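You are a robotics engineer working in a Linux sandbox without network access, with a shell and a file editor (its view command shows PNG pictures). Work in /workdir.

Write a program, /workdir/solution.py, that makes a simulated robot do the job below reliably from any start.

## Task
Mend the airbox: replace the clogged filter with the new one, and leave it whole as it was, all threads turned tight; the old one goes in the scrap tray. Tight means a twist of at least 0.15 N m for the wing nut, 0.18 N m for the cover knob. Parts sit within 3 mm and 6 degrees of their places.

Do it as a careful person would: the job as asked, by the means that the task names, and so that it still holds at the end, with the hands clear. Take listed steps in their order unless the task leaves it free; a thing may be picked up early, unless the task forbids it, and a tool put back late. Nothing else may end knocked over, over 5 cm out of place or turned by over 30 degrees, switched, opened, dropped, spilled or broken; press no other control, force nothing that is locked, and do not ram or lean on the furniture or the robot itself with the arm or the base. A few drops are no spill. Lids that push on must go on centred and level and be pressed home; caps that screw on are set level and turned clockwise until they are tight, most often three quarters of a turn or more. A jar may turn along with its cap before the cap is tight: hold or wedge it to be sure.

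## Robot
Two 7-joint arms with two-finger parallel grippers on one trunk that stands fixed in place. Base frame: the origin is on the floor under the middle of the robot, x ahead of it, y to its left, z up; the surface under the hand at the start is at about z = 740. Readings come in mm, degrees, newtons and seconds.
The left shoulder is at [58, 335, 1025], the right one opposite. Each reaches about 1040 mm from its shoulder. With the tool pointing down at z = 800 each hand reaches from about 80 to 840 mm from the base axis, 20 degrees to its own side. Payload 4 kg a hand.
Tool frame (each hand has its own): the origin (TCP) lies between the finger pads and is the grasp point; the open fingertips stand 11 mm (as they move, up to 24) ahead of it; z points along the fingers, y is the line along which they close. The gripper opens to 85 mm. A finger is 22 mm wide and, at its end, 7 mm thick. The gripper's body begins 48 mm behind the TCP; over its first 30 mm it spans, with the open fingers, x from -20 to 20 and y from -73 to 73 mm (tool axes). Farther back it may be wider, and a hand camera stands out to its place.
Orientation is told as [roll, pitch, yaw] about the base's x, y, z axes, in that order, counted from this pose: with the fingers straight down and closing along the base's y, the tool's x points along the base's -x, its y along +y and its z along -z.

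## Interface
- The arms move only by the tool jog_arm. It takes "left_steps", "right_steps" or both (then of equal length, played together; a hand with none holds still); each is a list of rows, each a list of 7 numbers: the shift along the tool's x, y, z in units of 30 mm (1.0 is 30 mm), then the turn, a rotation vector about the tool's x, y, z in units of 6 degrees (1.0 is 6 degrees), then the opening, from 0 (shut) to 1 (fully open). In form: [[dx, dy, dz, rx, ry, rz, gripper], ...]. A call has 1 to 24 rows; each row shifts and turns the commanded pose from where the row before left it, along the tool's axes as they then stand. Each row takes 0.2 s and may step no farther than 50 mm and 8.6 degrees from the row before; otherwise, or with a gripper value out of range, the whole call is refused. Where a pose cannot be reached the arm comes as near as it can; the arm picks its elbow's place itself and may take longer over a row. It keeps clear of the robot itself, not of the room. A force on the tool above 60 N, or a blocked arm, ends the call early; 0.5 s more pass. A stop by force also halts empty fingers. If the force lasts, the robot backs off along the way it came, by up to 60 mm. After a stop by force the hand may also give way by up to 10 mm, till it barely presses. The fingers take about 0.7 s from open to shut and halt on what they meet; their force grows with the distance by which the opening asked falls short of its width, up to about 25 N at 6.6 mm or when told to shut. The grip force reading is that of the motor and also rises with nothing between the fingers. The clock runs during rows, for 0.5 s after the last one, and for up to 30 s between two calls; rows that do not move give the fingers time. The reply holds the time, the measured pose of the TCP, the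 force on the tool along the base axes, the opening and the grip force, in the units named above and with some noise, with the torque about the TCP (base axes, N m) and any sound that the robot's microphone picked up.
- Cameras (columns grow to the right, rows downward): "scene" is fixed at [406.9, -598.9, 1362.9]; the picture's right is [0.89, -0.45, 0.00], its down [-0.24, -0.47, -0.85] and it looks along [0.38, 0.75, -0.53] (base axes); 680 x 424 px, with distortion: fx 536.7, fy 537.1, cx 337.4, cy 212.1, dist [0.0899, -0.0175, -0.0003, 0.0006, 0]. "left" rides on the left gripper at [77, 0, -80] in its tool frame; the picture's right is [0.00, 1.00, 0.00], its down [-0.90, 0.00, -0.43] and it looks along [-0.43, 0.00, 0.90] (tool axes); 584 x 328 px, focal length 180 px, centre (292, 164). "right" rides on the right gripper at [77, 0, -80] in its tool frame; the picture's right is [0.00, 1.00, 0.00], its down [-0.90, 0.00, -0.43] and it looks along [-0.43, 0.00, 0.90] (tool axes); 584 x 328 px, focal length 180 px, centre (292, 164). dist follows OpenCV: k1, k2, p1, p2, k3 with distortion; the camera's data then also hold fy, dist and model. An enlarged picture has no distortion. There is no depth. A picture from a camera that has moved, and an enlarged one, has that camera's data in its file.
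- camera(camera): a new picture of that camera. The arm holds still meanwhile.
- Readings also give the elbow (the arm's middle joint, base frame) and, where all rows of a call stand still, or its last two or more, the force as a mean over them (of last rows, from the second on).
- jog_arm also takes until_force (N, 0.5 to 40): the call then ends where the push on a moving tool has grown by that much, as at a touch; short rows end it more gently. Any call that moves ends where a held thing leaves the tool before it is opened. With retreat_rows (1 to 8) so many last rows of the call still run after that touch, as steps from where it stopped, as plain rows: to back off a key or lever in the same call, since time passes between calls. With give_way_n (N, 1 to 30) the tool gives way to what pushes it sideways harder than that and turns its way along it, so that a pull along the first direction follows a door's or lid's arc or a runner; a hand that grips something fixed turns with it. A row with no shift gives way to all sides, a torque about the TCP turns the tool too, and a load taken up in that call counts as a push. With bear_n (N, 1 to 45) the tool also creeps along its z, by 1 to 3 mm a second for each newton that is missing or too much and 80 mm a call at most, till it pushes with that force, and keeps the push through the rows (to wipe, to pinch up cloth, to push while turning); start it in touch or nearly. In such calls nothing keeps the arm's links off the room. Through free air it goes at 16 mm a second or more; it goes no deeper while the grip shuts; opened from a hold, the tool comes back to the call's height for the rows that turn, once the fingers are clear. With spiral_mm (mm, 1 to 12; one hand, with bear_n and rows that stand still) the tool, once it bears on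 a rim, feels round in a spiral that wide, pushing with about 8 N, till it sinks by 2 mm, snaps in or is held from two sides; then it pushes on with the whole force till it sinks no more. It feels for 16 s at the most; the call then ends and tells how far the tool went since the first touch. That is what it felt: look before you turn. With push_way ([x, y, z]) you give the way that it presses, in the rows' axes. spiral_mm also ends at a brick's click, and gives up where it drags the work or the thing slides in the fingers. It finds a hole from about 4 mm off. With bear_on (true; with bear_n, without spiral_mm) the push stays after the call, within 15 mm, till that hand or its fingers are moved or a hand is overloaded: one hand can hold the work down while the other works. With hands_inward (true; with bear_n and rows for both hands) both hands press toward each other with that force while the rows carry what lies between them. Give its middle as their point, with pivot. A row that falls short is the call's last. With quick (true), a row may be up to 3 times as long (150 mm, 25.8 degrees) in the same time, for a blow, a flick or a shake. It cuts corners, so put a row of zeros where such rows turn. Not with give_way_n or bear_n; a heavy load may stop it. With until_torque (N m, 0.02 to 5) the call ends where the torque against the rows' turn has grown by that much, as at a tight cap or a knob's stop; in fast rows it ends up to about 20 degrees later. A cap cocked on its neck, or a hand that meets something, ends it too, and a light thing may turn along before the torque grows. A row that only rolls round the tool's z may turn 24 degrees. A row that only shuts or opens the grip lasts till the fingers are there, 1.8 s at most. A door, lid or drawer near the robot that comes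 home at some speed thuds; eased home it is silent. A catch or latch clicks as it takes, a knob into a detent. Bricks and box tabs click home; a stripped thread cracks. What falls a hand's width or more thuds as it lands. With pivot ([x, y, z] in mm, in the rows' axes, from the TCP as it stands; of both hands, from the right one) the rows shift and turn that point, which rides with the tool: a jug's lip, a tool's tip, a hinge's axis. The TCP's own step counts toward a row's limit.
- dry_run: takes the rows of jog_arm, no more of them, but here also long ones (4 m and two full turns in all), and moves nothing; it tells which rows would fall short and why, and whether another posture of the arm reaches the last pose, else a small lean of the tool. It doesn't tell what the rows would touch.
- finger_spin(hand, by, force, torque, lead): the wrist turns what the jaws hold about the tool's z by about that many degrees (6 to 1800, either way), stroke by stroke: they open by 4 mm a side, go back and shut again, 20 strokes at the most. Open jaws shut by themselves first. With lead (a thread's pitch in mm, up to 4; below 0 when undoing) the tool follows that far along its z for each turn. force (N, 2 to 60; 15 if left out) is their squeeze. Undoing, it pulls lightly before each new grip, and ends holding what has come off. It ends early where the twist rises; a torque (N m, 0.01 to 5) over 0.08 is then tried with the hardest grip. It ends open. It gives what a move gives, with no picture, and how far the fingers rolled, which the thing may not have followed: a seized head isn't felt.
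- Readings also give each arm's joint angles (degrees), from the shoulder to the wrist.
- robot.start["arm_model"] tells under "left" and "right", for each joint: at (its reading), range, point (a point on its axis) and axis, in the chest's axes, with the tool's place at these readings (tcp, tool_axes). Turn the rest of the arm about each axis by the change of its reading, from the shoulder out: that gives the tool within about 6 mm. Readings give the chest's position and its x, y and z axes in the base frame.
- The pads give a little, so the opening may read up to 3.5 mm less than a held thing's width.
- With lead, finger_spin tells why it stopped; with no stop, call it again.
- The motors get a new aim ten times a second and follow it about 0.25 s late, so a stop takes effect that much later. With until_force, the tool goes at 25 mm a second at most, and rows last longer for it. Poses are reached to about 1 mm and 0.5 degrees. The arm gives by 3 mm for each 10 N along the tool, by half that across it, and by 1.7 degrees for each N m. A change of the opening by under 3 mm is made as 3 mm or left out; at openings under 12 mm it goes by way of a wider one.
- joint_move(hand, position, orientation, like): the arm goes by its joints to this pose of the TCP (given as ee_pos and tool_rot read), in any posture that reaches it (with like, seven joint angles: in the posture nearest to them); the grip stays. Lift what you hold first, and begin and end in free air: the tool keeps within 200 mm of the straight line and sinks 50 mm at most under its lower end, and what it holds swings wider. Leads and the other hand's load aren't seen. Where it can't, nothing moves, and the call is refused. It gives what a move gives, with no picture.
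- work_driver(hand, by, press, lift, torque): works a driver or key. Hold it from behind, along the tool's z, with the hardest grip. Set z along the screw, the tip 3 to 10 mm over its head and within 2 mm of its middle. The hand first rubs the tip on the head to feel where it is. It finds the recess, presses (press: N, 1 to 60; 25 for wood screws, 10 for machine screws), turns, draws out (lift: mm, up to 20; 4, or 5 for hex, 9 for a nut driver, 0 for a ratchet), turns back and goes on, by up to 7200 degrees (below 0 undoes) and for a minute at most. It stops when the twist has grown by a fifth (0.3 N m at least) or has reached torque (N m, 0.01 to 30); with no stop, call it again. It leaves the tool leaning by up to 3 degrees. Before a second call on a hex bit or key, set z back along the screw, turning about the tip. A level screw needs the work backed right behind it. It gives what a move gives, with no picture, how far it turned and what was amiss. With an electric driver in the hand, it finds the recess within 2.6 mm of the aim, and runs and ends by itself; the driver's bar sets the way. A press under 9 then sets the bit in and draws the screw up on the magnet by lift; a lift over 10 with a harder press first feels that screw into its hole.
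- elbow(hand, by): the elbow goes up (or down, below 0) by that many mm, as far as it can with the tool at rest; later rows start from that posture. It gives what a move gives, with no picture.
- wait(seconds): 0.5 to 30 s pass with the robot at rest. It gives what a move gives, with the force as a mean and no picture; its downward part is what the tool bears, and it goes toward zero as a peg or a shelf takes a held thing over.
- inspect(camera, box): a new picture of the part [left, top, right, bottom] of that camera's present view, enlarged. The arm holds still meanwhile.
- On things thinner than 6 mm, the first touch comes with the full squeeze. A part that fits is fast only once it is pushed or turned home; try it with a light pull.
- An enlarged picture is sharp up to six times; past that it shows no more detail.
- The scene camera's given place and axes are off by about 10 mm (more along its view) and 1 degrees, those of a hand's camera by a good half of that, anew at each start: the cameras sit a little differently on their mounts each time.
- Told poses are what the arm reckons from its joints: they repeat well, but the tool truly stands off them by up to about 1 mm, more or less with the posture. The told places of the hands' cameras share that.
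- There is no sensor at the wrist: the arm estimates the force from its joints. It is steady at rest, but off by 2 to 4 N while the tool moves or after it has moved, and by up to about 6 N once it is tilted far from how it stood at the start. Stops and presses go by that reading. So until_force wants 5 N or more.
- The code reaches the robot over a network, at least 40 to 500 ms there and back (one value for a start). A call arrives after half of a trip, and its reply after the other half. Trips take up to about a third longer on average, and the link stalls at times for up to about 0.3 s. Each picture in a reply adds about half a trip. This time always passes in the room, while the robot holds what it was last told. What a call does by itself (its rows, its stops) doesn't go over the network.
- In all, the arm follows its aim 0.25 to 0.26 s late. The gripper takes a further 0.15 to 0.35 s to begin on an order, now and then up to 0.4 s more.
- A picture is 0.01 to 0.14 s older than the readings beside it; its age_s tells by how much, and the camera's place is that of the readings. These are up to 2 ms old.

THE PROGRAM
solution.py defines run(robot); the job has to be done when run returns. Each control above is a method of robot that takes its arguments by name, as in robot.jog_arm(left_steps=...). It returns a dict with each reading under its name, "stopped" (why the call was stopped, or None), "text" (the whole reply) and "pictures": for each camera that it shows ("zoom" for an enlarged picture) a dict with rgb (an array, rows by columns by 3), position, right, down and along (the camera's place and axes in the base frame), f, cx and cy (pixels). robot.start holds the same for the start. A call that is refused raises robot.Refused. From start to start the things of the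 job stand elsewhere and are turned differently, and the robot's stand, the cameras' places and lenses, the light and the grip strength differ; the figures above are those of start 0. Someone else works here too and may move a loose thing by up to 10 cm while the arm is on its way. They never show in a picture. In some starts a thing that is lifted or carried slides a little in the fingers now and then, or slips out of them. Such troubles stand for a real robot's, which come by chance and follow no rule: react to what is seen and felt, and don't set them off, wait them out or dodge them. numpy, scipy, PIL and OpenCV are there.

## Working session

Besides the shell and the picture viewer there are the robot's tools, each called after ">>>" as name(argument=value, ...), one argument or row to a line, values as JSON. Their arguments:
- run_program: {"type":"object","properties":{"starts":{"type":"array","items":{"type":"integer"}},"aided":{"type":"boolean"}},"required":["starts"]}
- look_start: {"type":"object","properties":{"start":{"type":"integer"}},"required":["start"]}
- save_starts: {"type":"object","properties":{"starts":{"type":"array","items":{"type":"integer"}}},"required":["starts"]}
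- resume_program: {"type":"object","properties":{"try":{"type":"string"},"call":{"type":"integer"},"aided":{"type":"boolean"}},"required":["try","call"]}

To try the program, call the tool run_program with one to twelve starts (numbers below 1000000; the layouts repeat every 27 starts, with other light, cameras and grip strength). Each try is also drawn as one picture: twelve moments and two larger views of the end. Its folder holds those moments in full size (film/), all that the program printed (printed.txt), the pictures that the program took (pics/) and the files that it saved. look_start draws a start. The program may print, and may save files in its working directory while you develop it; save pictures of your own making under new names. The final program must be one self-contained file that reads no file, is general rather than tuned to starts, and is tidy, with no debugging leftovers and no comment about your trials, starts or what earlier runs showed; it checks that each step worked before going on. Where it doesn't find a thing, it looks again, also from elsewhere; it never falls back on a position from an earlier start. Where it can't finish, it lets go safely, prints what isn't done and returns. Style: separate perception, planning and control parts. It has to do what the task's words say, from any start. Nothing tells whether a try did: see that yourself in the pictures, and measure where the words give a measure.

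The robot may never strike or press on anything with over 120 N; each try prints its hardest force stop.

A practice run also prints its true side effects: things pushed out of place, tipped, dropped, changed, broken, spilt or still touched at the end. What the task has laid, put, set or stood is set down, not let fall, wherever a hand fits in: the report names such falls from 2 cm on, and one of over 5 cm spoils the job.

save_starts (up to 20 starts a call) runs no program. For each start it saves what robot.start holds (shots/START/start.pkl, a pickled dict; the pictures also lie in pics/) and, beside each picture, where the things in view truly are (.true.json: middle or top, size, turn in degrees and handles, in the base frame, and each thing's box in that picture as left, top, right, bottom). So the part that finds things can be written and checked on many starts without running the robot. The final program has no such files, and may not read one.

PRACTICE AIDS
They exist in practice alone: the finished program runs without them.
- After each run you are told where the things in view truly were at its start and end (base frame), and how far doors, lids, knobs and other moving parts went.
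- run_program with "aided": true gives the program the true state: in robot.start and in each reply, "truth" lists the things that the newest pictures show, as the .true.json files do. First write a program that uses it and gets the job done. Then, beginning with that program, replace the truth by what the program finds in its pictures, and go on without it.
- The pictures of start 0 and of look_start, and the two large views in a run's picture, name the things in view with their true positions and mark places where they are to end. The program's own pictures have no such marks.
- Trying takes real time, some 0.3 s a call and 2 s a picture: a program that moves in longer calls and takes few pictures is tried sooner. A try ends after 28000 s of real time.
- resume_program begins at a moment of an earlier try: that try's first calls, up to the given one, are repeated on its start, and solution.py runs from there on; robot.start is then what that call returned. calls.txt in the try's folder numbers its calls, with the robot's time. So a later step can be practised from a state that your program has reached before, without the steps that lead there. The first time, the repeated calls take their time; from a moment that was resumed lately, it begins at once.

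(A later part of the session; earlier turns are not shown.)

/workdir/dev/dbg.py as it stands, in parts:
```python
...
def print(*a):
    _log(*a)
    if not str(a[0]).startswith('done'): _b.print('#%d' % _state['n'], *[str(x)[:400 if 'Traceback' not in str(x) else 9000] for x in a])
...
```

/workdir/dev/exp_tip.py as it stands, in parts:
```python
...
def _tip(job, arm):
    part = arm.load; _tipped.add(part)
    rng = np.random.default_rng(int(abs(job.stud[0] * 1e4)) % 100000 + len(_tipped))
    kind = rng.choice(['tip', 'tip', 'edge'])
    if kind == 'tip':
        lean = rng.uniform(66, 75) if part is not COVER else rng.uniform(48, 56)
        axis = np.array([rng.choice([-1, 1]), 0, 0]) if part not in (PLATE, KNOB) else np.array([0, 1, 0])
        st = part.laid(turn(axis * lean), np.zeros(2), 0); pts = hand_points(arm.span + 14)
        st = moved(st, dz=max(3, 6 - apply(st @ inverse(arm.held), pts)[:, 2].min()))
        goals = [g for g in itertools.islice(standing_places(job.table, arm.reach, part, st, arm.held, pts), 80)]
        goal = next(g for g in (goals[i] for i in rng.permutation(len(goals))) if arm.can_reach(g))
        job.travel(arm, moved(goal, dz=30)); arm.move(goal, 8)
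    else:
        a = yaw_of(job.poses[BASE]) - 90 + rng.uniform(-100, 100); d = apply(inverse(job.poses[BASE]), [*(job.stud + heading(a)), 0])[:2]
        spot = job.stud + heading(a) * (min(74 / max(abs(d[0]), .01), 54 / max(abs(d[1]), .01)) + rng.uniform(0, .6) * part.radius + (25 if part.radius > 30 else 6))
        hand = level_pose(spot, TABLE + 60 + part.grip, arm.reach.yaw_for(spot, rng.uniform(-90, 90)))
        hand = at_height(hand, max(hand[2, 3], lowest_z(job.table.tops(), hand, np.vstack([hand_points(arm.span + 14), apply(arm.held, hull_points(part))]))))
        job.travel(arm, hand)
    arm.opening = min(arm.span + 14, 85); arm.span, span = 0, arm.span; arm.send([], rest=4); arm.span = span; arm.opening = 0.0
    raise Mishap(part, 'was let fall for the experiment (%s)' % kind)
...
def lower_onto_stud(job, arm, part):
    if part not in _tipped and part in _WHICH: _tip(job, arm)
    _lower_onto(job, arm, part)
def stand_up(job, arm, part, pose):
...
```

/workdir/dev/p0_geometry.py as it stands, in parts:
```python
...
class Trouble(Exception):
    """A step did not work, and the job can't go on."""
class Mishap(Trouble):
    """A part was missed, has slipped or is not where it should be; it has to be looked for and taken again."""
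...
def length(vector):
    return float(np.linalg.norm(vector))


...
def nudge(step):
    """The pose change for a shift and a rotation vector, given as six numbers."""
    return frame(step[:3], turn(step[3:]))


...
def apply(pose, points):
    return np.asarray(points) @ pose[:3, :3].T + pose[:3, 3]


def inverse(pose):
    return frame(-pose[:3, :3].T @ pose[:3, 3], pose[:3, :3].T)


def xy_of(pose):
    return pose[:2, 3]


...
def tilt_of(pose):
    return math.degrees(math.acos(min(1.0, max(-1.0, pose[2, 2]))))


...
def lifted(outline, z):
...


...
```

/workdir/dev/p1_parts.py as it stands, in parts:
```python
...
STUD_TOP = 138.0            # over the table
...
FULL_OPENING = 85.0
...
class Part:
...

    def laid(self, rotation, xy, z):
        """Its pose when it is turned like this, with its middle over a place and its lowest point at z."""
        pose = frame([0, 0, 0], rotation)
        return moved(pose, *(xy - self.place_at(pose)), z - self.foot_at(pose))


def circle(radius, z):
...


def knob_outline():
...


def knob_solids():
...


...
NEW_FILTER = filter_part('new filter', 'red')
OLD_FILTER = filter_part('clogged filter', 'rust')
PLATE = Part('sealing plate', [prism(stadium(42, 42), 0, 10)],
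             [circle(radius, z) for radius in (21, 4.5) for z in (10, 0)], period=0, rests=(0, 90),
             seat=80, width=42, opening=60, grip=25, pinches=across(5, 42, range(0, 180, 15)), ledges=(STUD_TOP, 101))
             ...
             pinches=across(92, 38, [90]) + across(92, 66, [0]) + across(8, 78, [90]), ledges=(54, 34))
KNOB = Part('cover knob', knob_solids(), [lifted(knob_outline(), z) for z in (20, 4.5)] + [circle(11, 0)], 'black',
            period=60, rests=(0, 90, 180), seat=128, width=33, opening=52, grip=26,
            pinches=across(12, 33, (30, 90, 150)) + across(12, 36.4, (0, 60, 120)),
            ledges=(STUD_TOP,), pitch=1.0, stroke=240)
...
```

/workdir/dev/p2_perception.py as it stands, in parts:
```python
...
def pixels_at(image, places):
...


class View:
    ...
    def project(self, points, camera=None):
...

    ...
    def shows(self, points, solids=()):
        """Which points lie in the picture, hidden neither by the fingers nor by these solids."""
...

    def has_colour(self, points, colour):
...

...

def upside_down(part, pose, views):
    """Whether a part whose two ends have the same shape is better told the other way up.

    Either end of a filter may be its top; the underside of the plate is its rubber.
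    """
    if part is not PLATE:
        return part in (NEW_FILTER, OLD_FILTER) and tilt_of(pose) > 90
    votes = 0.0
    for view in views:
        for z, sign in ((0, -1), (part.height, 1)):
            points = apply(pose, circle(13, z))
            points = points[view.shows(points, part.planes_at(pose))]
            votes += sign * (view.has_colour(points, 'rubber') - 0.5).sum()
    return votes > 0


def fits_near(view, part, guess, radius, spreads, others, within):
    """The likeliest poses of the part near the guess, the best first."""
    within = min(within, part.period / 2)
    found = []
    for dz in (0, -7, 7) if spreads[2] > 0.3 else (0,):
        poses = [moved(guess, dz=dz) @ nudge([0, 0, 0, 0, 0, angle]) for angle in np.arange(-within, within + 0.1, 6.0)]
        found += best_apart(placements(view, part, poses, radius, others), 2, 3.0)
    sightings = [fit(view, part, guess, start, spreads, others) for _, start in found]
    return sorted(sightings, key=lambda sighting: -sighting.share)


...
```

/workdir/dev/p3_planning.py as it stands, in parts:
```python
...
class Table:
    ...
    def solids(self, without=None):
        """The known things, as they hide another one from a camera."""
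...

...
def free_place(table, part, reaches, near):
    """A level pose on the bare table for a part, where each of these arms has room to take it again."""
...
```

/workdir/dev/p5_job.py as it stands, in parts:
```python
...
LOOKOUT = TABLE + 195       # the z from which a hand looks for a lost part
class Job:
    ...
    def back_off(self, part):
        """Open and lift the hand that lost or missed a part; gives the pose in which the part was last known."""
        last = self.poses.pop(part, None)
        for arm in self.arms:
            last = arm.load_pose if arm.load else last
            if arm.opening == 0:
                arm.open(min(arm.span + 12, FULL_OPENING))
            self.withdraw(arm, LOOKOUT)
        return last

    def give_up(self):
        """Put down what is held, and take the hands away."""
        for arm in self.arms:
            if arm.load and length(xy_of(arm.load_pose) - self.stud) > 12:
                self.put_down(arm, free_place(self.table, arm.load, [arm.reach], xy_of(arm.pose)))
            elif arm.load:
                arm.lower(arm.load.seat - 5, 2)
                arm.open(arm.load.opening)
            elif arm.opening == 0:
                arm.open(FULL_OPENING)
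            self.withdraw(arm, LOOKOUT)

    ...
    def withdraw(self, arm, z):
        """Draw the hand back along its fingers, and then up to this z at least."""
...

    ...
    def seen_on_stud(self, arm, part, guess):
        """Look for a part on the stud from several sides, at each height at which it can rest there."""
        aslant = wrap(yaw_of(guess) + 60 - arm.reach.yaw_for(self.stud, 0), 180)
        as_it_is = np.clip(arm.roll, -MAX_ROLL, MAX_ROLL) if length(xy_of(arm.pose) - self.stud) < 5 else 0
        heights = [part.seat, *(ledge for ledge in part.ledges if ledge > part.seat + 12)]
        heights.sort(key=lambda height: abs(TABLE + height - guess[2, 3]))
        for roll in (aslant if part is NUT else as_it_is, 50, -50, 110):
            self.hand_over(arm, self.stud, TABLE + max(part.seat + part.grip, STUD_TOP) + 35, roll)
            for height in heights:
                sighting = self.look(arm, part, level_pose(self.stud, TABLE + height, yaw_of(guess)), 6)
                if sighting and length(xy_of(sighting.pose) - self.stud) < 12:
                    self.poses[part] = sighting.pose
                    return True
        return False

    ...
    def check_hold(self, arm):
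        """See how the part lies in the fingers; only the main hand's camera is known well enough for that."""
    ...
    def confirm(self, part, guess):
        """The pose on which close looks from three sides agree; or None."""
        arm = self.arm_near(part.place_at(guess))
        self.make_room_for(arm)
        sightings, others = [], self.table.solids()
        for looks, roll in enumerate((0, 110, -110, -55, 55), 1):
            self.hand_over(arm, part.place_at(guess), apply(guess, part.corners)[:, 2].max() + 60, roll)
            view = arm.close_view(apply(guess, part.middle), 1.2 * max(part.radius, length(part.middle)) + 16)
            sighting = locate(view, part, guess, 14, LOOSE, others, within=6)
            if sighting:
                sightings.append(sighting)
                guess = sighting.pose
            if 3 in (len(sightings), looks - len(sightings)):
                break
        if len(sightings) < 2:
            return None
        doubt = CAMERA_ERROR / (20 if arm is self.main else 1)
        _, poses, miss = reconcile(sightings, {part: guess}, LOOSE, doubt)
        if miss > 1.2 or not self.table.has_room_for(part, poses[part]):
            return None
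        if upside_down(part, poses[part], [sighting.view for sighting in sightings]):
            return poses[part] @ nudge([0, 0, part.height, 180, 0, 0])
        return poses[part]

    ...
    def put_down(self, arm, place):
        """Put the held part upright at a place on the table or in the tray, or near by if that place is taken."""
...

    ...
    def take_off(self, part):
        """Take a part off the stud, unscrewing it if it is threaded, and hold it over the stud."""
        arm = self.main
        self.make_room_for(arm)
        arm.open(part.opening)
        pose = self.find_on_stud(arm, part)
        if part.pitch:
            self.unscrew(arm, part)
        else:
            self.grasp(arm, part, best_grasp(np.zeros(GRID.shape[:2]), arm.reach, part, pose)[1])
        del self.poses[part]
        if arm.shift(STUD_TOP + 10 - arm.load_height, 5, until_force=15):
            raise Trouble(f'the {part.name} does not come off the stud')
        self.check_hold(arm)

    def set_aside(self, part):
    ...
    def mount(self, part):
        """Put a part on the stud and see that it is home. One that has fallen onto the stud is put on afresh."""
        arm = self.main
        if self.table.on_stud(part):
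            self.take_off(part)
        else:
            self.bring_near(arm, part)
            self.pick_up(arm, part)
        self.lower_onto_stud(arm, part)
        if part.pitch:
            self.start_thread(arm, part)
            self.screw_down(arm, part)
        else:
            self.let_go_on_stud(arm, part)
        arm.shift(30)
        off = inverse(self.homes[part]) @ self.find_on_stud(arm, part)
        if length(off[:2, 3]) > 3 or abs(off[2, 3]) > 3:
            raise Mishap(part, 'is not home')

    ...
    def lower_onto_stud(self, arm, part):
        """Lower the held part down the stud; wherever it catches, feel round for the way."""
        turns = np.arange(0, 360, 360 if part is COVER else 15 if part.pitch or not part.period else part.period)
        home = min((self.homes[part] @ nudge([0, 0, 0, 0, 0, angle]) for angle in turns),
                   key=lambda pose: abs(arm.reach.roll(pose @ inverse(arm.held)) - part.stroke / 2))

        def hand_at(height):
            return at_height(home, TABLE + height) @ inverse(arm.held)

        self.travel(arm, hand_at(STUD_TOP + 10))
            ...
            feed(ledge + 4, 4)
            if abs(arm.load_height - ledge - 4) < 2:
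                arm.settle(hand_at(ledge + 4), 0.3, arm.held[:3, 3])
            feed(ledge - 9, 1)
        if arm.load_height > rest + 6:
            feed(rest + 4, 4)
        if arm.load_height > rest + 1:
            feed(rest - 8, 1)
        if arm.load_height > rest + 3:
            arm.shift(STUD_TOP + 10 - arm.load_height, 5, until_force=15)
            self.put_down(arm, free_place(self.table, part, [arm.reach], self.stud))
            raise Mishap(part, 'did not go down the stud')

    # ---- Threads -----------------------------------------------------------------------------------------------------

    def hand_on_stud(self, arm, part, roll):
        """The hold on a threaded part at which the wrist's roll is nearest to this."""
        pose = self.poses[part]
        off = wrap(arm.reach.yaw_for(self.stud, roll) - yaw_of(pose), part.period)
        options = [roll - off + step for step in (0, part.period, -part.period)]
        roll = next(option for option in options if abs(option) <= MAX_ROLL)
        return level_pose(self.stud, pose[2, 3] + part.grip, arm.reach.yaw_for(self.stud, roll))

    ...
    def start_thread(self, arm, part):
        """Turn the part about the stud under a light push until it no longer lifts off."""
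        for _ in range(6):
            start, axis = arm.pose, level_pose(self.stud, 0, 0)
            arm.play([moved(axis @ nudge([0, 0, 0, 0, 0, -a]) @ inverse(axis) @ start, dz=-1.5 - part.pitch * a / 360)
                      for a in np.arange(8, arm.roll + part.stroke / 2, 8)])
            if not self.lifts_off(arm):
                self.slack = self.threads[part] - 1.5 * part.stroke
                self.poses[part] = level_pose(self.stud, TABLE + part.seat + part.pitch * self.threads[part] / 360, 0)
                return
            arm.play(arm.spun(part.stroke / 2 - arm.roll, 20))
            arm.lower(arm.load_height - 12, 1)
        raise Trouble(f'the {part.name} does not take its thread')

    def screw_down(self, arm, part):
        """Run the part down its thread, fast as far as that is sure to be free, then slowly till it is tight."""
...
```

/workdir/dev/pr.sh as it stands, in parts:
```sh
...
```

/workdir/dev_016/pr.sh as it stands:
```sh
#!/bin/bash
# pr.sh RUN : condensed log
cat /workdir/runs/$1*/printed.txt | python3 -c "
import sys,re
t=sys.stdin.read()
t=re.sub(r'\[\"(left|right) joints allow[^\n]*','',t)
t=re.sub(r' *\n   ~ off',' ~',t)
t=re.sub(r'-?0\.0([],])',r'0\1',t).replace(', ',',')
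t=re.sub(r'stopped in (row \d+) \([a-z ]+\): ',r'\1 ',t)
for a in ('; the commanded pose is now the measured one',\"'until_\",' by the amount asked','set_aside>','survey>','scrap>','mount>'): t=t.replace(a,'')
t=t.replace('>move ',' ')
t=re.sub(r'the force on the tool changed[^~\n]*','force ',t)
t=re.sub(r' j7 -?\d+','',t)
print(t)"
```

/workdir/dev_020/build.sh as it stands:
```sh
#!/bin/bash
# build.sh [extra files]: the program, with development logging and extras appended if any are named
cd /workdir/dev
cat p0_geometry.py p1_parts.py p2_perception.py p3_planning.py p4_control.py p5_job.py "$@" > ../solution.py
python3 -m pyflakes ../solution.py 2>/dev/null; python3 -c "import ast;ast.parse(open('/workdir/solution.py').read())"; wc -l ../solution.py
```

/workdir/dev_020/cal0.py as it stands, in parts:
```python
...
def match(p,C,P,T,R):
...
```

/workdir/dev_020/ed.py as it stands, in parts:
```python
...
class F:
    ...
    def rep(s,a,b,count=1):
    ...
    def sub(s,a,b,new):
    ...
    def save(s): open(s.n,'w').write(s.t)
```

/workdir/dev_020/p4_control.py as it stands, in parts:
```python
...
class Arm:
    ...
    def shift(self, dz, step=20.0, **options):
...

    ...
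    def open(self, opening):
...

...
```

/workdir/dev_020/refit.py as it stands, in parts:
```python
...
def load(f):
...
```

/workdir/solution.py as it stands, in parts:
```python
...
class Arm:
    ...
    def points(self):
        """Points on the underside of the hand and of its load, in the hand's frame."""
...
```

View /tmp/v.png

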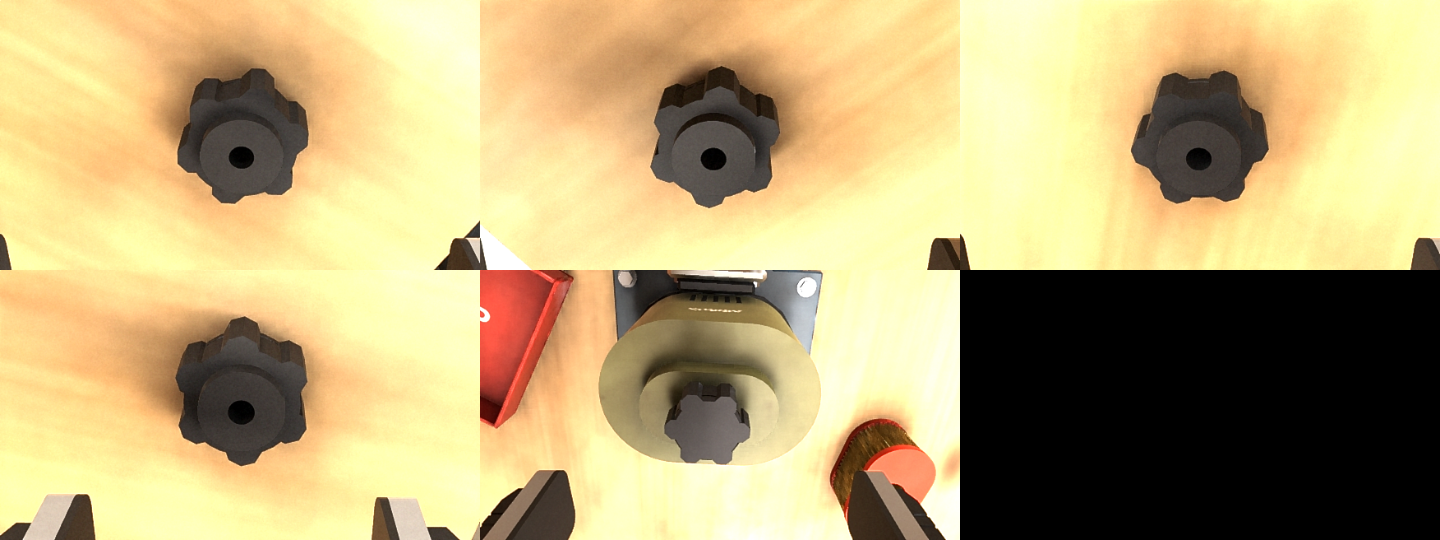

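```bash
cd /workdir/dev && ./pr.sh 024_start6 J | sed -n '/^#43[5-9] /,/^#452 /p;/^#466 /,/^#476 /p;/^#492 /,/^#506 /p' | grep -v LOC | sed 's/recover>//; s/stand_up>stand_up>/su>/; s/search>search>//; s/ n[0-9]* d\[[^]]*\] r-\?[0-9]* / /; s/ Mz[-0-9.]*//; s/ ~ \[[^]]*\] \[[^]]*\]//' | cut -c1-210
```

```text
#435 t802 l confirm>hand_over>go_over>go g85  -> [419.7,831.3,849.9] [0,0.1,123.9] F[-1.3,-0.2,-1.5] w85.2 J[-57,52,-6,62,5,66,108] 
   CAL [0.02,-0.02,-0.07,0.01,0,0] {'new filter': ([422.18,832.58,739.77,0,0,117.72],[422.2,832.6,764.8],0)} 0.27 TRUE [([422.0,833.0,765.0],-62.0,0)]
#437 t804 l pick_up>open g66  -> [419.5,831.2,849.8] [0,0.1,124.0] F[-1.3,-0.1,-1.5] w66.5 J[-57,52,-6,62,5,66,107] 
#438 t810 l pick_up>find_on_table>travel>go g66  -> [420.5,831.2,850.6] [0,0.2,-61.9] F[-0.1,-0.2,-1.1] w66.5 J[-39,54,34,63,-29,70,-46] 
#440 t812 l pick_up>grasp>travel>go g66  -> [419.9,832.3,850.4] [0,0.2,-61.9] F[-0.4,-1.0,-0.7] w66.5 J[-39,54,34,63,-29,70,-46] 
#441 t812 l pick_up>grasp g66  -> [419.9,832.1,818.6] [0,0.2,-61.9] F[0,0,-0.8] w66.5 J[-40,56,34,65,-30,67,-46] 
#442 t814 l pick_up>grasp>close_in g66 {force': 12} -> [420,831.7,805.1] [0,0.2,-61.9] F[-0.7,0.2,0.4] w66.5 J[-40,57,33,66,-30,65,-45] 
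#443 t815 l pick_up>grasp>close_in>settle g66  -> [421.3,832.6,805.7] [0,0.2,-61.9] F[-1.1,-0.1,-0.2] w66.5 J[-40,57,33,65,-30,65,-46] 
#444 t816 l pick_up>grasp>close_in>settle g66  -> [421.3,832.6,805.7] [0,0.2,-61.9] F[-1.1,-0.1,-0.2] w66.5 J[-40,57,33,65,-30,65,-46] 
#445 t816 l pick_up>grasp>close_in>settle g66  -> [421.9,833.9,804.6] [0,0.2,-61.9] F[-0.7,-0.2,0.5] w66.5 J[-40,58,33,65,-30,66,-46] 
#446 t818 l pick_up>grasp>close_in>settle g66  -> [422.2,833.1,804.7] [0,0.2,-61.9] F[-0.5,0.1,0] w66.5 J[-40,58,33,65,-30,65,-46] 
#447 t820 l pick_up>grasp>close_in>shut_on g0  -> [422.6,833.4,805.0] [0,0.2,-62.0] F[0.2,1.1,-0.2] w54.0 J[-40,58,33,65,-30,65,-46] 
#448 t821 l pick_up>shift g0  -> [422.3,833.0,835.5] [0.1,0.2,-62.0] F[-0.2,-0.5,-1.6] w54.0 J[-40,55,34,64,-29,69,-46] h 30.5
#450 t826 l lower_onto_stud>lower_onto_stud>travel>go>follow g0  -> [513.6,549.2,850.5] [0.2,0.1,171.5] F[-0.4,-0.6,-0.9] w26.8 J[-24,38,4,91,-3,51,37] STOP row 24 the held thing left the tool h 45.5
the new filter left the fingers; looking for it again
#451 t828 l back_off>open g66  -> [513.5,549.0,850.5] [0.2,0.2,171.5] F[-0.8,0.4,-1.3] w66.5 J[-24,38,4,91,-3,51,37] 
#452 t830 l back_off>withdraw g66  -> [513.3,549.2,890.8] [0.1,0.2,171.5] F[-0.2,-0.4,-1.1] w66.5 J[-24,35,4,88,-3,57,37] 
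#492 DRY every row is in reach
#493 t893 l su>open g62  -> [499.1,506.9,860.4] [0.1,-0.1,91.0] F[-1.0,-0.6,-1.4] w62.5 J[-36,36,-22,96,16,51,97] 
#494 t897 l su>travel>go g62  -> [495.8,512.7,845.2] [4.5,0.1,-170.5] F[0.2,0,-0.7] w62.5 J[-24,36,2,97,-8,49,22] 
#495 t899 l su>close_in g62 {force': 12} -> [496.3,509.6,800.4] [4.5,0.1,-170.7] F[-0.5,0.3,-1.2] w62.5 J[-24,40,2,99,-8,42,22] 
#496 t900 l su>close_in>settle g62  -> [496.3,508.8,800.4] [4.5,0.2,-170.7] F[-0.5,-0.1,-1.2] w62.5 J[-24,40,2,99,-8,42,22] 
#497 t901 l su>close_in>settle g62  -> [497.8,508.2,800.5] [4.5,0.1,-170.7] F[-0.3,0.3,-0.5] w62.5 J[-24,40,2,99,-8,42,22] 
#498 t903 l su>close_in>shut_on g0  -> [497.7,508.2,800.5] [4.5,0.1,-170.7] F[-0.2,0.4,-0.6] w50.0 J[-24,40,2,99,-8,42,22] 
#499 t904 l su>shift g0 {force': 20} -> [498.1,508.3,831.4] [4.5,0.2,-170.7] F[0.2,-0.2,-1.2] w50.0 J[-24,37,2,98,-8,47,22] h 58.8
#500 DRY every row is in reach
#501 t910 l su>set_down>set_down>travel>go_over>go>follow g0  -> [601.0,242.1,822.4] [1.0,-0.1,-164.8] F[0,0.4,-2.3] w50.0 J[11,45,4,83,-5,52,-20]  
#502 t913 l su>set_down>set_down>travel>go_over>go>follow g0  -> [649.5,152.4,830] [0.1,-0.2,-120.1] F[-1.0,-0.9,-1.9] w50.0 J[24,53,16,64,-15,64,-67] h 59.2
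#503 t916 l su>set_down>set_down>travel>go g0  -> [649.9,151.9,829.6] [59.8,1.0,-119.3] F[1.0,2.0,-2.1] w50.0 J[-23,62,-44,122,0,-46,-43] h 52.6
#504 t918 l su>set_down>set_down>lower>shift g0 {force': 7} -> [649.8,151.7,804.4] [59.8,0.9,-119.3] F[0.9,2.0,-2.5] w50.0 J[-22,66,-43,122,2,-48,-43] h 27.4
#505 t922 l su>set_down>set_down>lower>shift g0 {force': 7} -> [650.2,151.4,795.9] [60.6,0.8,-119.5] F[0.5,2.0,-2.0] w50.0 J[-23,68,-43,121,4,-50,-43] STOP row 13 force h 19.1
#506 t923 l su>set_down>set_down>lower>shift g0 {force': 7} -> [650.3,151.6,796.0] [60.3,0.7,-119.6] F[0.1,1.6,-0.9] w50.0 J[-23,68,-43,121,4,-49,-43] STOP row 5 force h 19.1
```

```bash
cd /workdir/dev && cat > /tmp/e.py <<'E'
from ed import F
f=F('p1_parts.py')
f.rep('''KNOB = Part('cover knob', knob_solids(), [lifted(knob_outline(), z) for z in (20, 4.5)] + [circle(11, 0)], 'black',
            period=60''','''KNOB = Part('cover knob', knob_solids(),
            [lifted(knob_outline(), z) for z in (20, 4.5)] + [circle(radius, 0) for radius in (11, 3.2)],
            'black', period=60''')
f.rep('''    def laid(self''','''    def turned_over(self, pose):
        """Its pose the other way up, with its main body in the same place."""
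        return pose @ nudge([0, 0, 2 * self.solids[0][:, 2].mean(), 180, 0, 0])

    def laid(self''')
f.save()
f=F('p2_perception.py')
f.sub('def upside_down(','def fits_near(','''def underside_shows(view, part, pose):
    """From -1 to 1, how much the end at this pose looks like the plate's rubber, or like the knob's hole."""
    ring, middle = apply(pose, circle(13 if part is PLATE else 7.5, 0)), apply(pose, circle(1.2, 0))
    eye = apply(inverse(pose), view.camera[:3, 3])
    if eye[2] > -0.35 * length(eye) or view.shows(np.vstack([ring, middle])).mean() < 0.9:
        return 0.0
    if part is PLATE:
        return 2 * float(view.has_colour(ring, 'rubber').mean()) - 1
    bright, dark = (np.median(pixels_at(view.smooth, view.project(points[None]))) for points in (ring, middle))
    return float(np.clip((bright - dark) / 0.25 - 1, -1, 1))


def upside_down(part, pose, views):
    """Whether a part whose two ends are much alike is better told the other way up; a filter has no set top."""
    if part in (PLATE, KNOB):
        return sum(underside_shows(view, part, part.turned_over(pose)) - underside_shows(view, part, pose)
                   for view in views) > 0
    return part in (NEW_FILTER, OLD_FILTER) and tilt_of(pose) > 90


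''')
f.save()
f=F('p5_job.py')
f.rep('return poses[part] @ nudge([0, 0, part.height, 180, 0, 0])','return part.turned_over(poses[part])')
f.sub('''            if arm.load and length(xy_of(arm.load_pose) - self.stud) > 12:''','''            self.withdraw(arm, LOOKOUT)

    # ---- Getting about''','''            if arm.load and (length(xy_of(arm.load_pose) - self.stud) > 12 or self.lift_off_stud(arm)):
                self.put_down(arm, free_place(self.table, arm.load, [arm.reach], xy_of(arm.pose)))
            elif arm.opening == 0:
                arm.open(min(arm.span + 12, FULL_OPENING))
''')
f.rep('''        if arm.shift(STUD_TOP + 10 - arm.load_height, 5, until_force=15):
            raise Trouble(f'the {part.name} does not come off the stud')
        self.check_hold(arm)
''','''        if not self.lift_off_stud(arm):
            raise Trouble(f'the {part.name} does not come off the stud')
        self.check_hold(arm)

    @staticmethod
    def lift_off_stud(arm):
        return not arm.shift(STUD_TOP + 10 - arm.load_height, 5, until_force=15)
''')
f.rep('''        self.lower_onto_stud(arm, part)
        if part.pitch:
            self.start_thread(arm, part)
            self.screw_down(arm, part)
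''','''        if not self.lower_onto_stud(arm, part) or (part.pitch and not self.start_thread(arm, part)):
            if not self.lift_off_stud(arm):
                raise Trouble(f'the {part.name} is stuck on the stud')
            self.put_down(arm, free_place(self.table, part, [arm.reach], self.stud))
            raise Mishap(part, 'did not go onto the stud')
        if part.pitch:
            self.screw_down(arm, part)
''')
f.rep('''"""Lower the held part down the stud; wherever it catches, feel round for the way."""''','''"""Lower the held part down the stud, feeling for the way wherever it catches; tells whether it got there."""''')
f.sub('''        if arm.load_height > rest + 3:
            arm.shift(STUD''','''
    # ---- Threads''','''        return arm.load_height < rest + 3
''')
f.rep('''self.threads[part] / 360, 0)
                return
''','''self.threads[part] / 360, 0)
                return True
''')
f.rep('''        raise Trouble(f'the {part.name} does not take its thread')''','''        return False''')
f.rep('''"""Turn the part about the stud under a light push until it no longer lifts off."""''','''"""Turn the part about the stud under a light push; tells whether it no longer lifts off."""''')
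f.save()
F('exp_tip.py').rep("    _lower_onto(job, arm, part)","    return _lower_onto(job, arm, part)").save()
E
PYTHONPATH=. python3 /tmp/e.py && cat > /tmp/t.py <<'E'
import sys; sys.path.insert(0,'/workdir/dev')
from refit import *
import collections
R=collections.defaultdict(list)
for f in sorted(glob.glob('/workdir/runs/0[12]*/loc*.pkl')):
    try: d=pickle.load(open(f,'rb'))
    except Exception: continue
    if d['part'] not in ('cover knob','sealing plate') or not d['ok'] or d['truth'] is None or 'told' not in d: continue
    d,v,p=load(f); pose=d['pose']
    if tilt_of(pose)>10: continue
    if d['spreads'][0]<10: continue
    q=p.turned_over(pose)
    if p is KNOB:
        b,k=(np.median(pixels_at(v.smooth, v.project(apply(q,circle(r,0))[None]))) for r in (7.5,1.2)); val=b-k
    else: val=underside_shows(v,p,q)
    R[p.name,d['truth']['tilt']>90].append((round(float(val),2),upside_down(p,pose,[v]),f[14:-4]))
for k,l in R.items(): l.sort(); print(k,len(l),sum(a[1] for a in l),l[:3],l[-4:])
E
OMP_NUM_THREADS=1 python3 /tmp/t.py
```

```text
('cover knob', False) 239 0 [(-0.04, False, '018_start14/loc0017k'), (-0.04, False, '020_start14/loc0017k'), (-0.03, False, '017_start6/loc0018k')] [(0.12, False, '016_start9/loc0025k'), (0.12, False, '016_start9/loc0028k'), (0.12, False, '017_start9/loc0025k'), (0.14, False, '017_start9/loc0028k')]
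('sealing plate', False) 51 0 [(-1.0, False, '015_start0/loc334'), (-1.0, False, '015_start0/loc366'), (-1.0, False, '016_start0/loc0303')] [(-0.94, False, '020_start2/loc0236'), (-0.94, False, '020_start33/loc0306'), (-0.94, False, '024_start6/loc0270'), (-0.88, False, '016_start0/loc0218')]
('cover knob', True) 4 4 [(0.99, True, '024_start6/loc0102k'), (1.08, True, '024_start6/loc0683k'), (1.27, True, '024_start6/loc0097k')] [(0.99, True, '024_start6/loc0102k'), (1.08, True, '024_start6/loc0683k'), (1.27, True, '024_start6/loc0097k'), (1.33, True, '024_start6/loc0099k')]
```

```bash
cd /workdir/dev && sed -i 's|(bright - dark) / 0.25 - 1|(bright - dark) / 0.4 - 1|' p2_perception.py && sed -i "s/kind = rng.choice(\['tip', 'tip', 'edge'\])/kind = rng.choice(['tip', 'tip', 'edge']) if part is not KNOB else 'tip'/" exp_tip.py && ./build.sh dbg.py exp_tip.py
```

```text
1929 ../solution.py
```

>>> run_program(
  starts=[3,6,9,12],
  aided=true,
)

```text
start 3: the program ran to its end; ended at 1870 s after 894 calls; force stops 0; side effects: none; picture: runs/025_start3/film.png
truly, at the start (base frame, mm): new filter middle [779.0, -283.0, 765.0], turned -173.0 degrees; airbox cover middle [650.0, 0.0, 819.0], turned -90.0 degrees; cover knob middle [650.0, 0.0, 878.0], turned -90.0 degrees; scrap tray top [676.0, 203.0, 744.0], turned -108.0 degrees; scrap tray middle [676.0, 203.0, 755.0], turned -108.0 degrees
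truly, at the end (base frame, mm): new filter middle [779.0, -283.0, 765.0], turned -173.0 degrees; sealing plate middle [650.0, 0.0, 825.0], turned -90.0 degrees; airbox cover middle [507.0, 224.0, 789.0], turned -43.0 degrees; wing nut middle [529.0, 74.0, 748.0], turned 87.0 degrees; cover knob middle [510.0, -87.0, 750.0], turned 8.0 degrees; clogged filter middle [650.0, 0.0, 795.0], turned -90.0 degrees; scrap tray top [676.0, 203.0, 744.0], turned -108.0 degrees; scrap tray middle [676.0, 203.0, 755.0], turned -108.0 degrees
#82 the cover knob was let fall for the experiment (tip); looking for it again
#99   stand up left tilt 180 err [1.1, -0.7, 0.2] true tilt 180
#124 the cover knob is not as it was; looking for it again
#271   stand up left tilt 90 err [4.7, 0.5, -0.6] true tilt 90
#294 the cover knob is not as it was; looking for it again
#309   stand up left tilt 180 err [0.5, -0.2, -0.4] true tilt 180
#332 the cover knob is not as it was; looking for it again
#358   stand up left tilt 90 err [4.6, 0.7, -0.2] true tilt 90
#383 the cover knob is not as it was; looking for it again
#398   stand up left tilt 179 err [0.8, -1.3, -1.3] true tilt 179
#424 the cover knob is not as it was; looking for it again
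#456   stand up left tilt 90 err [0.3, -0.3, -0.3] true tilt 90
#495 the cover was let fall for the experiment (tip); looking for it again
#555   stand up left tilt 90 err [0.3, 0.2, -0.1] true tilt 90
#658 the wing nut was let fall for the experiment (edge); looking for it again
#675   stand up left tilt 130 err [0.9, -0.9, 0.6] true tilt 130
#699 the wing nut is not as it was; looking for it again
#718   stand up left tilt 130 err [0.9, -0.4, 1.2] true tilt 130
#741 the wing nut is not as it was; looking for it again
#756   stand up left tilt 90 err [1.1, -0.4, 0.7] true tilt 90
#773 the wing nut left the fingers; looking for it again
#792   stand up left tilt 129 err [0.8, -0.5, 0.5] true tilt 130
#814 the wing nut is not as it was; looking for it again
#829   stand up left tilt 90 err [0.6, -0.6, 1.1] true tilt 90
#840 the wing nut was missed by the fingers; looking for it again
#859   stand up left tilt 90 err [0.5, -0.5, 0.7] true tilt 90
#866 the wing nut was missed by the fingers; looking for it again
#882   stand up left tilt 90 err [0.5, -0.5, 1.4] true tilt 90
#890 stopping: the wing nut was missed by the fingers
#894 not done: take off the wing nut; take off the sealing plate; put the clogged filter in the tray; fit the new filter; fit the sealing plate; fit the wing nut; fit the cover; fit the cover knob
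#894 real seconds 1776

start 6: the program ran to its end; ended at 691 s after 372 calls; force stops 0; side effects: none; picture: runs/025_start6/film.png
truly, at the start (base frame, mm): new filter middle [802.0, 268.0, 765.0], turned 24.0 degrees; airbox cover middle [566.0, 424.0, 819.0], turned -45.0 degrees; cover knob middle [566.0, 424.0, 878.0], turned -45.0 degrees; scrap tray top [478.0, 659.0, 744.0], turned -55.0 degrees; scrap tray middle [478.0, 659.0, 755.0], turned -55.0 degrees
truly, at the end (base frame, mm): new filter middle [802.0, 268.0, 765.0], turned 24.0 degrees; airbox cover middle [566.0, 424.0, 819.0], turned -45.0 degrees; cover knob middle [477.0, 346.0, 757.0], turned 137.0 degrees; scrap tray middle [478.0, 659.0, 755.0], turned -55.0 degrees
#82 the cover knob was let fall for the experiment (tip); looking for it again
#99   stand up left tilt 179 err [0.3, -1.3, 0.1] true tilt 180
#122 the cover knob is not as it was; looking for it again
#146   stand up left tilt 90 err [2.8, 3.3, -0.1] true tilt 90
#170 the cover knob is not as it was; looking for it again
#186   stand up left tilt 180 err [0.1, -0.6, -0.7] true tilt 179
#209 the cover knob is not as it was; looking for it again
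#226   stand up left tilt 90 err [3.2, 2.2, -0.8] true tilt 90
#248 the cover knob is not as it was; looking for it again
#265   stand up left tilt 180 err [1.7, -0.5, -7.3] true tilt 149
#288 joint move
#291 the cover knob is not as it was; looking for it again
#307   stand up left tilt 90 err [3.5, 2.7, -0.9] true tilt 90
#330 the cover knob is not as it was; looking for it again
#347   stand up left tilt 180 err [0.2, -1.0, -0.2] true tilt 180
#370 stopping: the cover knob is not as it was
#372 not done: take off the cover knob; take off the cover; take off the wing nut; take off the sealing plate; put the clogged filter in the tray; fit the new filter; fit the sealing plate; fit the wing nut; fit the cover; fit the cover knob
#372 real seconds 679

start 9: the program ran to its end; ended at 814 s after 421 calls; force stops 0; side effects: ac clogged is still touched; picture: runs/025_start9/film.png
truly, at the start (base frame, mm): new filter middle [614.0, -378.0, 765.0], turned 7.0 degrees; airbox cover middle [600.0, -100.0, 819.0], turned -90.0 degrees; cover knob middle [600.0, -100.0, 878.0], turned -90.0 degrees; scrap tray top [651.0, 144.0, 744.0], turned -74.0 degrees; scrap tray middle [651.0, 144.0, 755.0], turned -74.0 degrees
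truly, at the end (base frame, mm): new filter middle [621.0, -368.0, 765.0], turned 5.0 degrees; sealing plate middle [600.0, -625.0, 745.0], turned -161.0 degrees; airbox cover middle [461.0, 216.0, 789.0], turned 20.0 degrees; wing nut middle [481.0, -41.0, 749.0], turned -60.0 degrees; cover knob middle [513.0, -229.0, 750.0], turned 160.0 degrees; clogged filter middle [600.0, -100.0, 913.0], turned -90.0 degrees; scrap tray top [651.0, 144.0, 744.0], turned -74.0 degrees; scrap tray middle [651.0, 144.0, 755.0], turned -74.0 degrees; leaflet middle [903.0, -32.0, 873.0], turned -96.0 degrees
#85 the cover knob was let fall for the experiment (tip); looking for it again
#119 the cover was let fall for the experiment (tip); looking for it again
#136   stand up right tilt 90 err [0.4, 0.5, -0.5] true tilt 90
#157 the cover does not come to rest where it should; choosing another place
#165 the cover does not come to rest where it should; choosing another place
#174 the cover does not come to rest where it should; choosing another place
#182 the cover does not come to rest where it should; choosing another place
#191 the cover does not come to rest where it should; choosing another place
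#200 the cover does not come to rest where it should; choosing another place
#293 the wing nut was let fall for the experiment (tip); looking for it again
#310   stand up right tilt 90 err [-0.6, 0.8, 0.2] true tilt 90
#319 the wing nut was missed by the fingers; looking for it again
#335   stand up right tilt 0 err [0.0, -0.3, 0.3] true tilt 0
#372 the sealing plate left the fingers; looking for it again
#388   stand up right tilt 0 err [-0.4, 0.7, 0.1] true tilt 0
#420 stopping: there is no room on the table for the clogged filter
#421 while letting go: there is no room on the table for the clogged filter
#421 not done: put the clogged filter in the tray; fit the new filter; fit the sealing plate; fit the wing nut; fit the cover; fit the cover knob
#421 real seconds 813

start 12: the program ran to its end; ended at 1971 s after 918 calls; force stops 0; side effects: none; picture: runs/025_start12/film.png
truly, at the start (base frame, mm): new filter middle [579.0, -227.0, 765.0], turned 12.0 degrees; airbox cover middle [600.0, -50.0, 819.0], turned -90.0 degrees; cover knob middle [600.0, -50.0, 878.0], turned -90.0 degrees; scrap tray top [683.0, 160.0, 744.0], turned -98.0 degrees; scrap tray middle [683.0, 160.0, 755.0], turned -98.0 degrees
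truly, at the end (base frame, mm): new filter middle [600.0, -49.0, 795.0], turned 90.0 degrees; airbox cover middle [601.0, -50.0, 819.0], turned -90.0 degrees; cover knob middle [600.0, -50.0, 878.0], turned -45.0 degrees; scrap tray top [683.0, 160.0, 744.0], turned -98.0 degrees
#81 the cover knob was let fall for the experiment (tip); looking for it again
#266 joint move
#279 the cover was let fall for the experiment (tip); looking for it again
#296   stand up right tilt 90 err [-0.3, -0.5, -1.1] true tilt 90
#391 the wing nut was let fall for the experiment (tip); looking for it again
#421   stand up right tilt 0 err [-0.2, -0.5, 0.5] true tilt 0
#459 the sealing plate was let fall for the experiment (tip); looking for it again
#493 the clogged filter was let fall for the experiment (tip); looking for it again
#575 the new filter was let fall for the experiment (tip); looking for it again
#787 the cover did not go onto the stud; looking for it again
#918 real seconds 1871
```

```bash
cd /workdir/dev && cat > cl.sh <<'E'
#!/bin/bash
# cl.sh RUN FROM TO [J]: very condensed log
./pr.sh $1 $4 | awk -v a=$2 -v b=$3 '{ if (match($0,/#[0-9]+/)) n=substr($0,RSTART+1,RLENGTH-1)+0; if (n>=a && n<=b) print }' | sed -E 's/recover>//; s/stand_up>stand_up>/su>/; s/search>search>//; s/set_down>set_down/sd/; s/lower_onto_stud>lower_onto_stud/los/; s/ t[0-9]+ / /; s/ n[0-9]+ d\[[^]]*\] r-?[0-9]+ / /; s/ Mz[-0-9.]*//; s/ ~ \[[^]]*\] \[[^]]*\]//; s/hand_over>go_over>go/ho/' | cut -c1-${W:-190}
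E
chmod +x cl.sh; ./cl.sh 025_start9 137 166 J | grep -v DRY; echo; ./cl.sh 025_start12 770 787
```

```text
#138 r su>open g78  -> [496.2,-470.6,877.4] [-0.2,-0.2,52.9] F[0.5,0.9,-0.5] w78.5 J[-16,31,2,99,-2,50,-107] 
#139 r su>travel>go_over>go g78  -> [447.4,-519.3,840.2] [0.2,0.2,-135.4] F[1.6,0.9,0.1] w78.5 J[-54,39,-42,106,34,48,40] 
#140 r su>travel>go_over>go g78  -> [447.5,-519.0,823.6] [0.1,0.1,-135.5] F[1.2,1.2,1.3] w78.5 J[-54,41,-42,106,36,47,37] 
#141 r su>travel>go g78  -> [447.1,-518.8,836.6] [0.1,0.1,-135.5] F[0.1,0.7,-0.2] w78.5 J[-54,40,-43,106,35,48,38] 
#142 r su>travel>go g78  -> [447.5,-519.2,836.5] [-0.2,30,-135.4] F[2.0,1.5,-1.4] w78.5 J[-85,53,-61,112,26,35,62] 
#143 r su>travel>go g78  -> [447.4,-519.1,823.4] [-0.4,30.1,-135.5] F[1.4,1.0,0.5] w78.5 J[-84,54,-59,112,27,33,63] 
#144 r su>close_in g78 {force': 12} -> [463.6,-503.3,784.6] [-0.3,30,-135.5] F[0.8,0.5,0.3] w78.5 J[-78,57,-54,113,29,26,60] 
#145 r su>close_in>settle g78  -> [463.6,-503.6,785.0] [-0.3,30,-135.5] F[1.0,0.6,0.4] w78.5 J[-78,57,-54,113,29,26,60] 
#146 r su>close_in>settle g78  -> [464.5,-504.2,783.6] [-0.3,30,-135.5] F[1.2,0.6,0.4] w78.5 J[-78,57,-54,113,29,26,60] 
#147 r su>close_in>settle g78  -> [464.9,-503.0,783.6] [-0.3,30,-135.5] F[1.3,0.8,0.3] w78.5 J[-78,57,-53,113,29,26,60] 
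#148 r su>close_in>settle g78  -> [464.5,-504.2,784.0] [-0.3,30,-135.5] F[1.5,0.6,-0.1] w78.5 J[-78,57,-54,113,29,26,60] 
#149 r su>close_in>shut_on g0  -> [464.5,-504.2,784.1] [-0.3,30,-135.5] F[1.7,0.6,0] w66.0 J[-78,57,-54,113,29,26,60] 
#150 r su>shift g0 {force': 20} -> [464.9,-503.9,814.3] [-0.3,30,-135.5] F[0.6,0.9,-1.3] w66.0 J[-80,54,-57,112,27,30,60] h 68.8
#151 r su>straighten>go_over>go g0  -> [464.7,-503.8,834.2] [0,0.2,-135.6] F[0.2,1.9,-0.9] w66.0 J[-49,40,-39,104,33,48,38] h 42.1
#153 r su>sd>travel>go_over>go>follow g0  -> [454.4,-56.2,848.4] [-0.2,-0.2,-38.7] F[1.0,0.9,-0.9] w66.0 J[2,50,-58,95,48,63,67]  
#154 r su>sd>travel>go_over>go>follow g0  -> [473.9,81.5,873.3] [0,-0.1,-15.0] F[0.7,0.7,-1.8] w66.0 J[20,59,-60,69,50,78,89] h 80.8
#155 r su>sd>travel>go g0  -> [473.3,80.6,873.5] [-0.4,-60,-14.6] F[1.2,0.9,-1.6] w66.0 J[53,56,-32,94,90,85,36] h 38.4
#156 r su>sd>lower>shift g0 {force': 7} -> [474.2,81.1,848.5] [-0.3,-59.6,-14.6] F[-0.5,0.6,3.1] w66.0 J[54,59,-31,94,91,84,34] h 13.4
#157 r su>sd>lower>shift g0 {force': 7} -> [474.7,80.7,847.8] [0.2,-60,-15.3] F[0.8,-0.5,0.5] w66.0 J[54,59,-30,94,91,84,33] STOP row 6 force h 12.7
the cover does not come to rest where it should; choosing another place
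#158 r su>sd>shift g0  -> [473.9,81.1,878.0] [0.3,-60,-15.3] F[1.0,0.4,-2.9] w66.0 J[54,56,-31,94,89,85,36] h 42.9
#159 r su>straighten>go_over>go g0  -> [474.5,80.7,878.4] [0.1,0.1,-14.9] F[1.4,-0.4,-0.8] w66.0 J[20,58,-59,68,48,78,91] h 86.2
#161 r su>sd>travel>go_over>go>follow g0  -> [424.1,-262.6,849.3] [0,0.3,174.6] F[-0.3,0.8,-0.7] w66.0 J[-6,27,-23,117,16,39,-32]  
#162 r su>sd>travel>go_over>go>follow g0  -> [461.7,-374.4,874.1] [0.1,-0.2,45.1] F[0.4,-0.5,-0.7] w66.0 J[4,26,14,110,-9,46,-120] h 81.4
#163 r su>sd>travel>go g0  -> [461.3,-374.9,874.0] [-0.4,-60,45.4] F[1.5,0.7,-2.3] w66.0 J[-87,62,-59,130,-52,15,-36] h 38.9
#164 r su>sd>lower>shift g0 {force': 7} -> [462.2,-374.3,847.9] [-0.4,-59.8,45.4] F[1.2,0.8,-0.3] w66.0 J[-87,67,-58,130,-51,11,-33] h 12.8
#165 r su>sd>lower>shift g0 {force': 7} -> [462.0,-374.7,847.6] [-0.3,-59.8,45.3] F[1.4,0.6,-0.5] w66.0 J[-87,67,-58,130,-51,11,-33] STOP row 4 force h 12.5
the cover does not come to rest where it should; choosing another place
#166 r su>sd>shift g0  -> [461.6,-374.6,877.6] [-0.3,-59.8,45.3] F[0.1,0.7,-3.0] w66.0 J[-87,60,-58,130,-52,15,-37] h 42.5

#770 r los>lower>shift g0 {force': 7} -> [599.1,-50.8,883.7] [0.4,1.1,-88.9] F[-0.2,0.8,0.9] w38.1 STOP row 9 force h 35.7
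#771 r los g0 {'bear_n': 8,'spiral_mm': 3} -> [598.1,-51.5,883.7] [1.0,1.8,-89.7] F[-0.6,2.2,-0.6] w38.1 STOP row 2 it sank and bears again,or is held from two sides ['the right tool went si
#772 r los>lower>shift g0 {force': 7} -> [598.6,-50.9,883.2] [0.8,1.6,-89.6] F[0,2.8,-0.8] w38.1 STOP row 7 force h 35.3
#773 r los g0 {'bear_n': 8,'spiral_mm': 3} -> [599.3,-51.4,883.0] [0.7,2.1,-88.4] F[2.9,3.6,6.1] w38.1  ['the right tool went since the first touch: [0.6,-0.6,-0.3]'] h 35.1
#774 r los>lower>shift g0 {force': 7} -> [599.2,-50.7,882.6] [0.9,1.9,-88.1] F[0,0.4,0.5] w38.1 STOP row 7 force h 34.7
#775 r los g0 {'bear_n': 8,'spiral_mm': 3} -> [598.1,-50.3,882.1] [0.9,2.2,-89.7] F[1.5,1.8,7.8] w38.1  ['the right tool went since the first touch: [-1.3,0.1,-0.4]'] h 34.2
#776 r los>lower>shift g0 {force': 7} -> [598.1,-50.5,882.1] [0.9,2.4,-89.7] F[0.6,1.3,0.4] w38.1 STOP row 7 force h 34.2
#777 r los g0 {'bear_n': 8,'spiral_mm': 3} -> [598.8,-51.0,882.0] [0.8,1.7,-88.0] F[2.0,3.5,5.7] w38.1  ['the right tool went since the first touch: [0.9,-0.2,-0.4]'] h 34.1
#778 r los>lower>shift g0 {force': 7} -> [599.2,-50.6,881.6] [0.8,1.5,-88.0] F[0.2,2.3,-0.9] w38.1 STOP row 7 force h 33.7
#779 r los g0 {'bear_n': 8,'spiral_mm': 3} -> [598.3,-48.9,881.3] [0.3,-0.1,-88.3] F[1.5,4.3,5.8] w38.1  ['the right tool went since the first touch: [-0.7,2.0,-0.4]'] h 33.3
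#780 r lift_off_stud>shift g0 {force': 15} -> [597.7,-50.4,991.7] [0.2,-0.2,-88.2] F[-0.3,0.4,-0.5] w38.1 h 143.7
#781 r put_down>sd>travel>go>follow g0  -> [479.6,139.0,881.7] [0.1,-0.2,-131.6] F[0.1,0.6,-0.9] w38.1 h 33.7
#782 r put_down>sd>lower>shift g0 {force': 7} -> [480,139.5,855.8] [0,-0.2,-131.5] F[-0.3,1.2,-1.0] w38.1 h 7.8
#783 r put_down>sd>lower>shift g0 {force': 7} -> [480.1,139.8,851.3] [0.1,-0.2,-131.5] F[-1.1,-0.6,0.7] w38.1 STOP row 9 force h 3.3
#784 r put_down>sd>lower>shift g0 {force': 7} -> [479.8,139.6,851.3] [0,-0.2,-131.5] F[0.2,-0.1,1.0] w38.1 STOP row 6 force h 3.3
#785 r put_down>sd>open g50  -> [479.8,139.6,851.3] [0.1,-0.2,-131.5] F[0.4,0,0.5] w50.9 
#786 r put_down>sd>withdraw g50  -> [479.5,139.5,891.3] [0,-0.1,-131.5] F[0.7,0.7,1.0] w50.9 
#787 r put_down>sd>withdraw g50  -> [479.8,139.1,896.3] [0,-0.2,-131.5] F[-1.5,0.7,0.4] w50.9 
the cover did not go onto the stud; looking for it again
```

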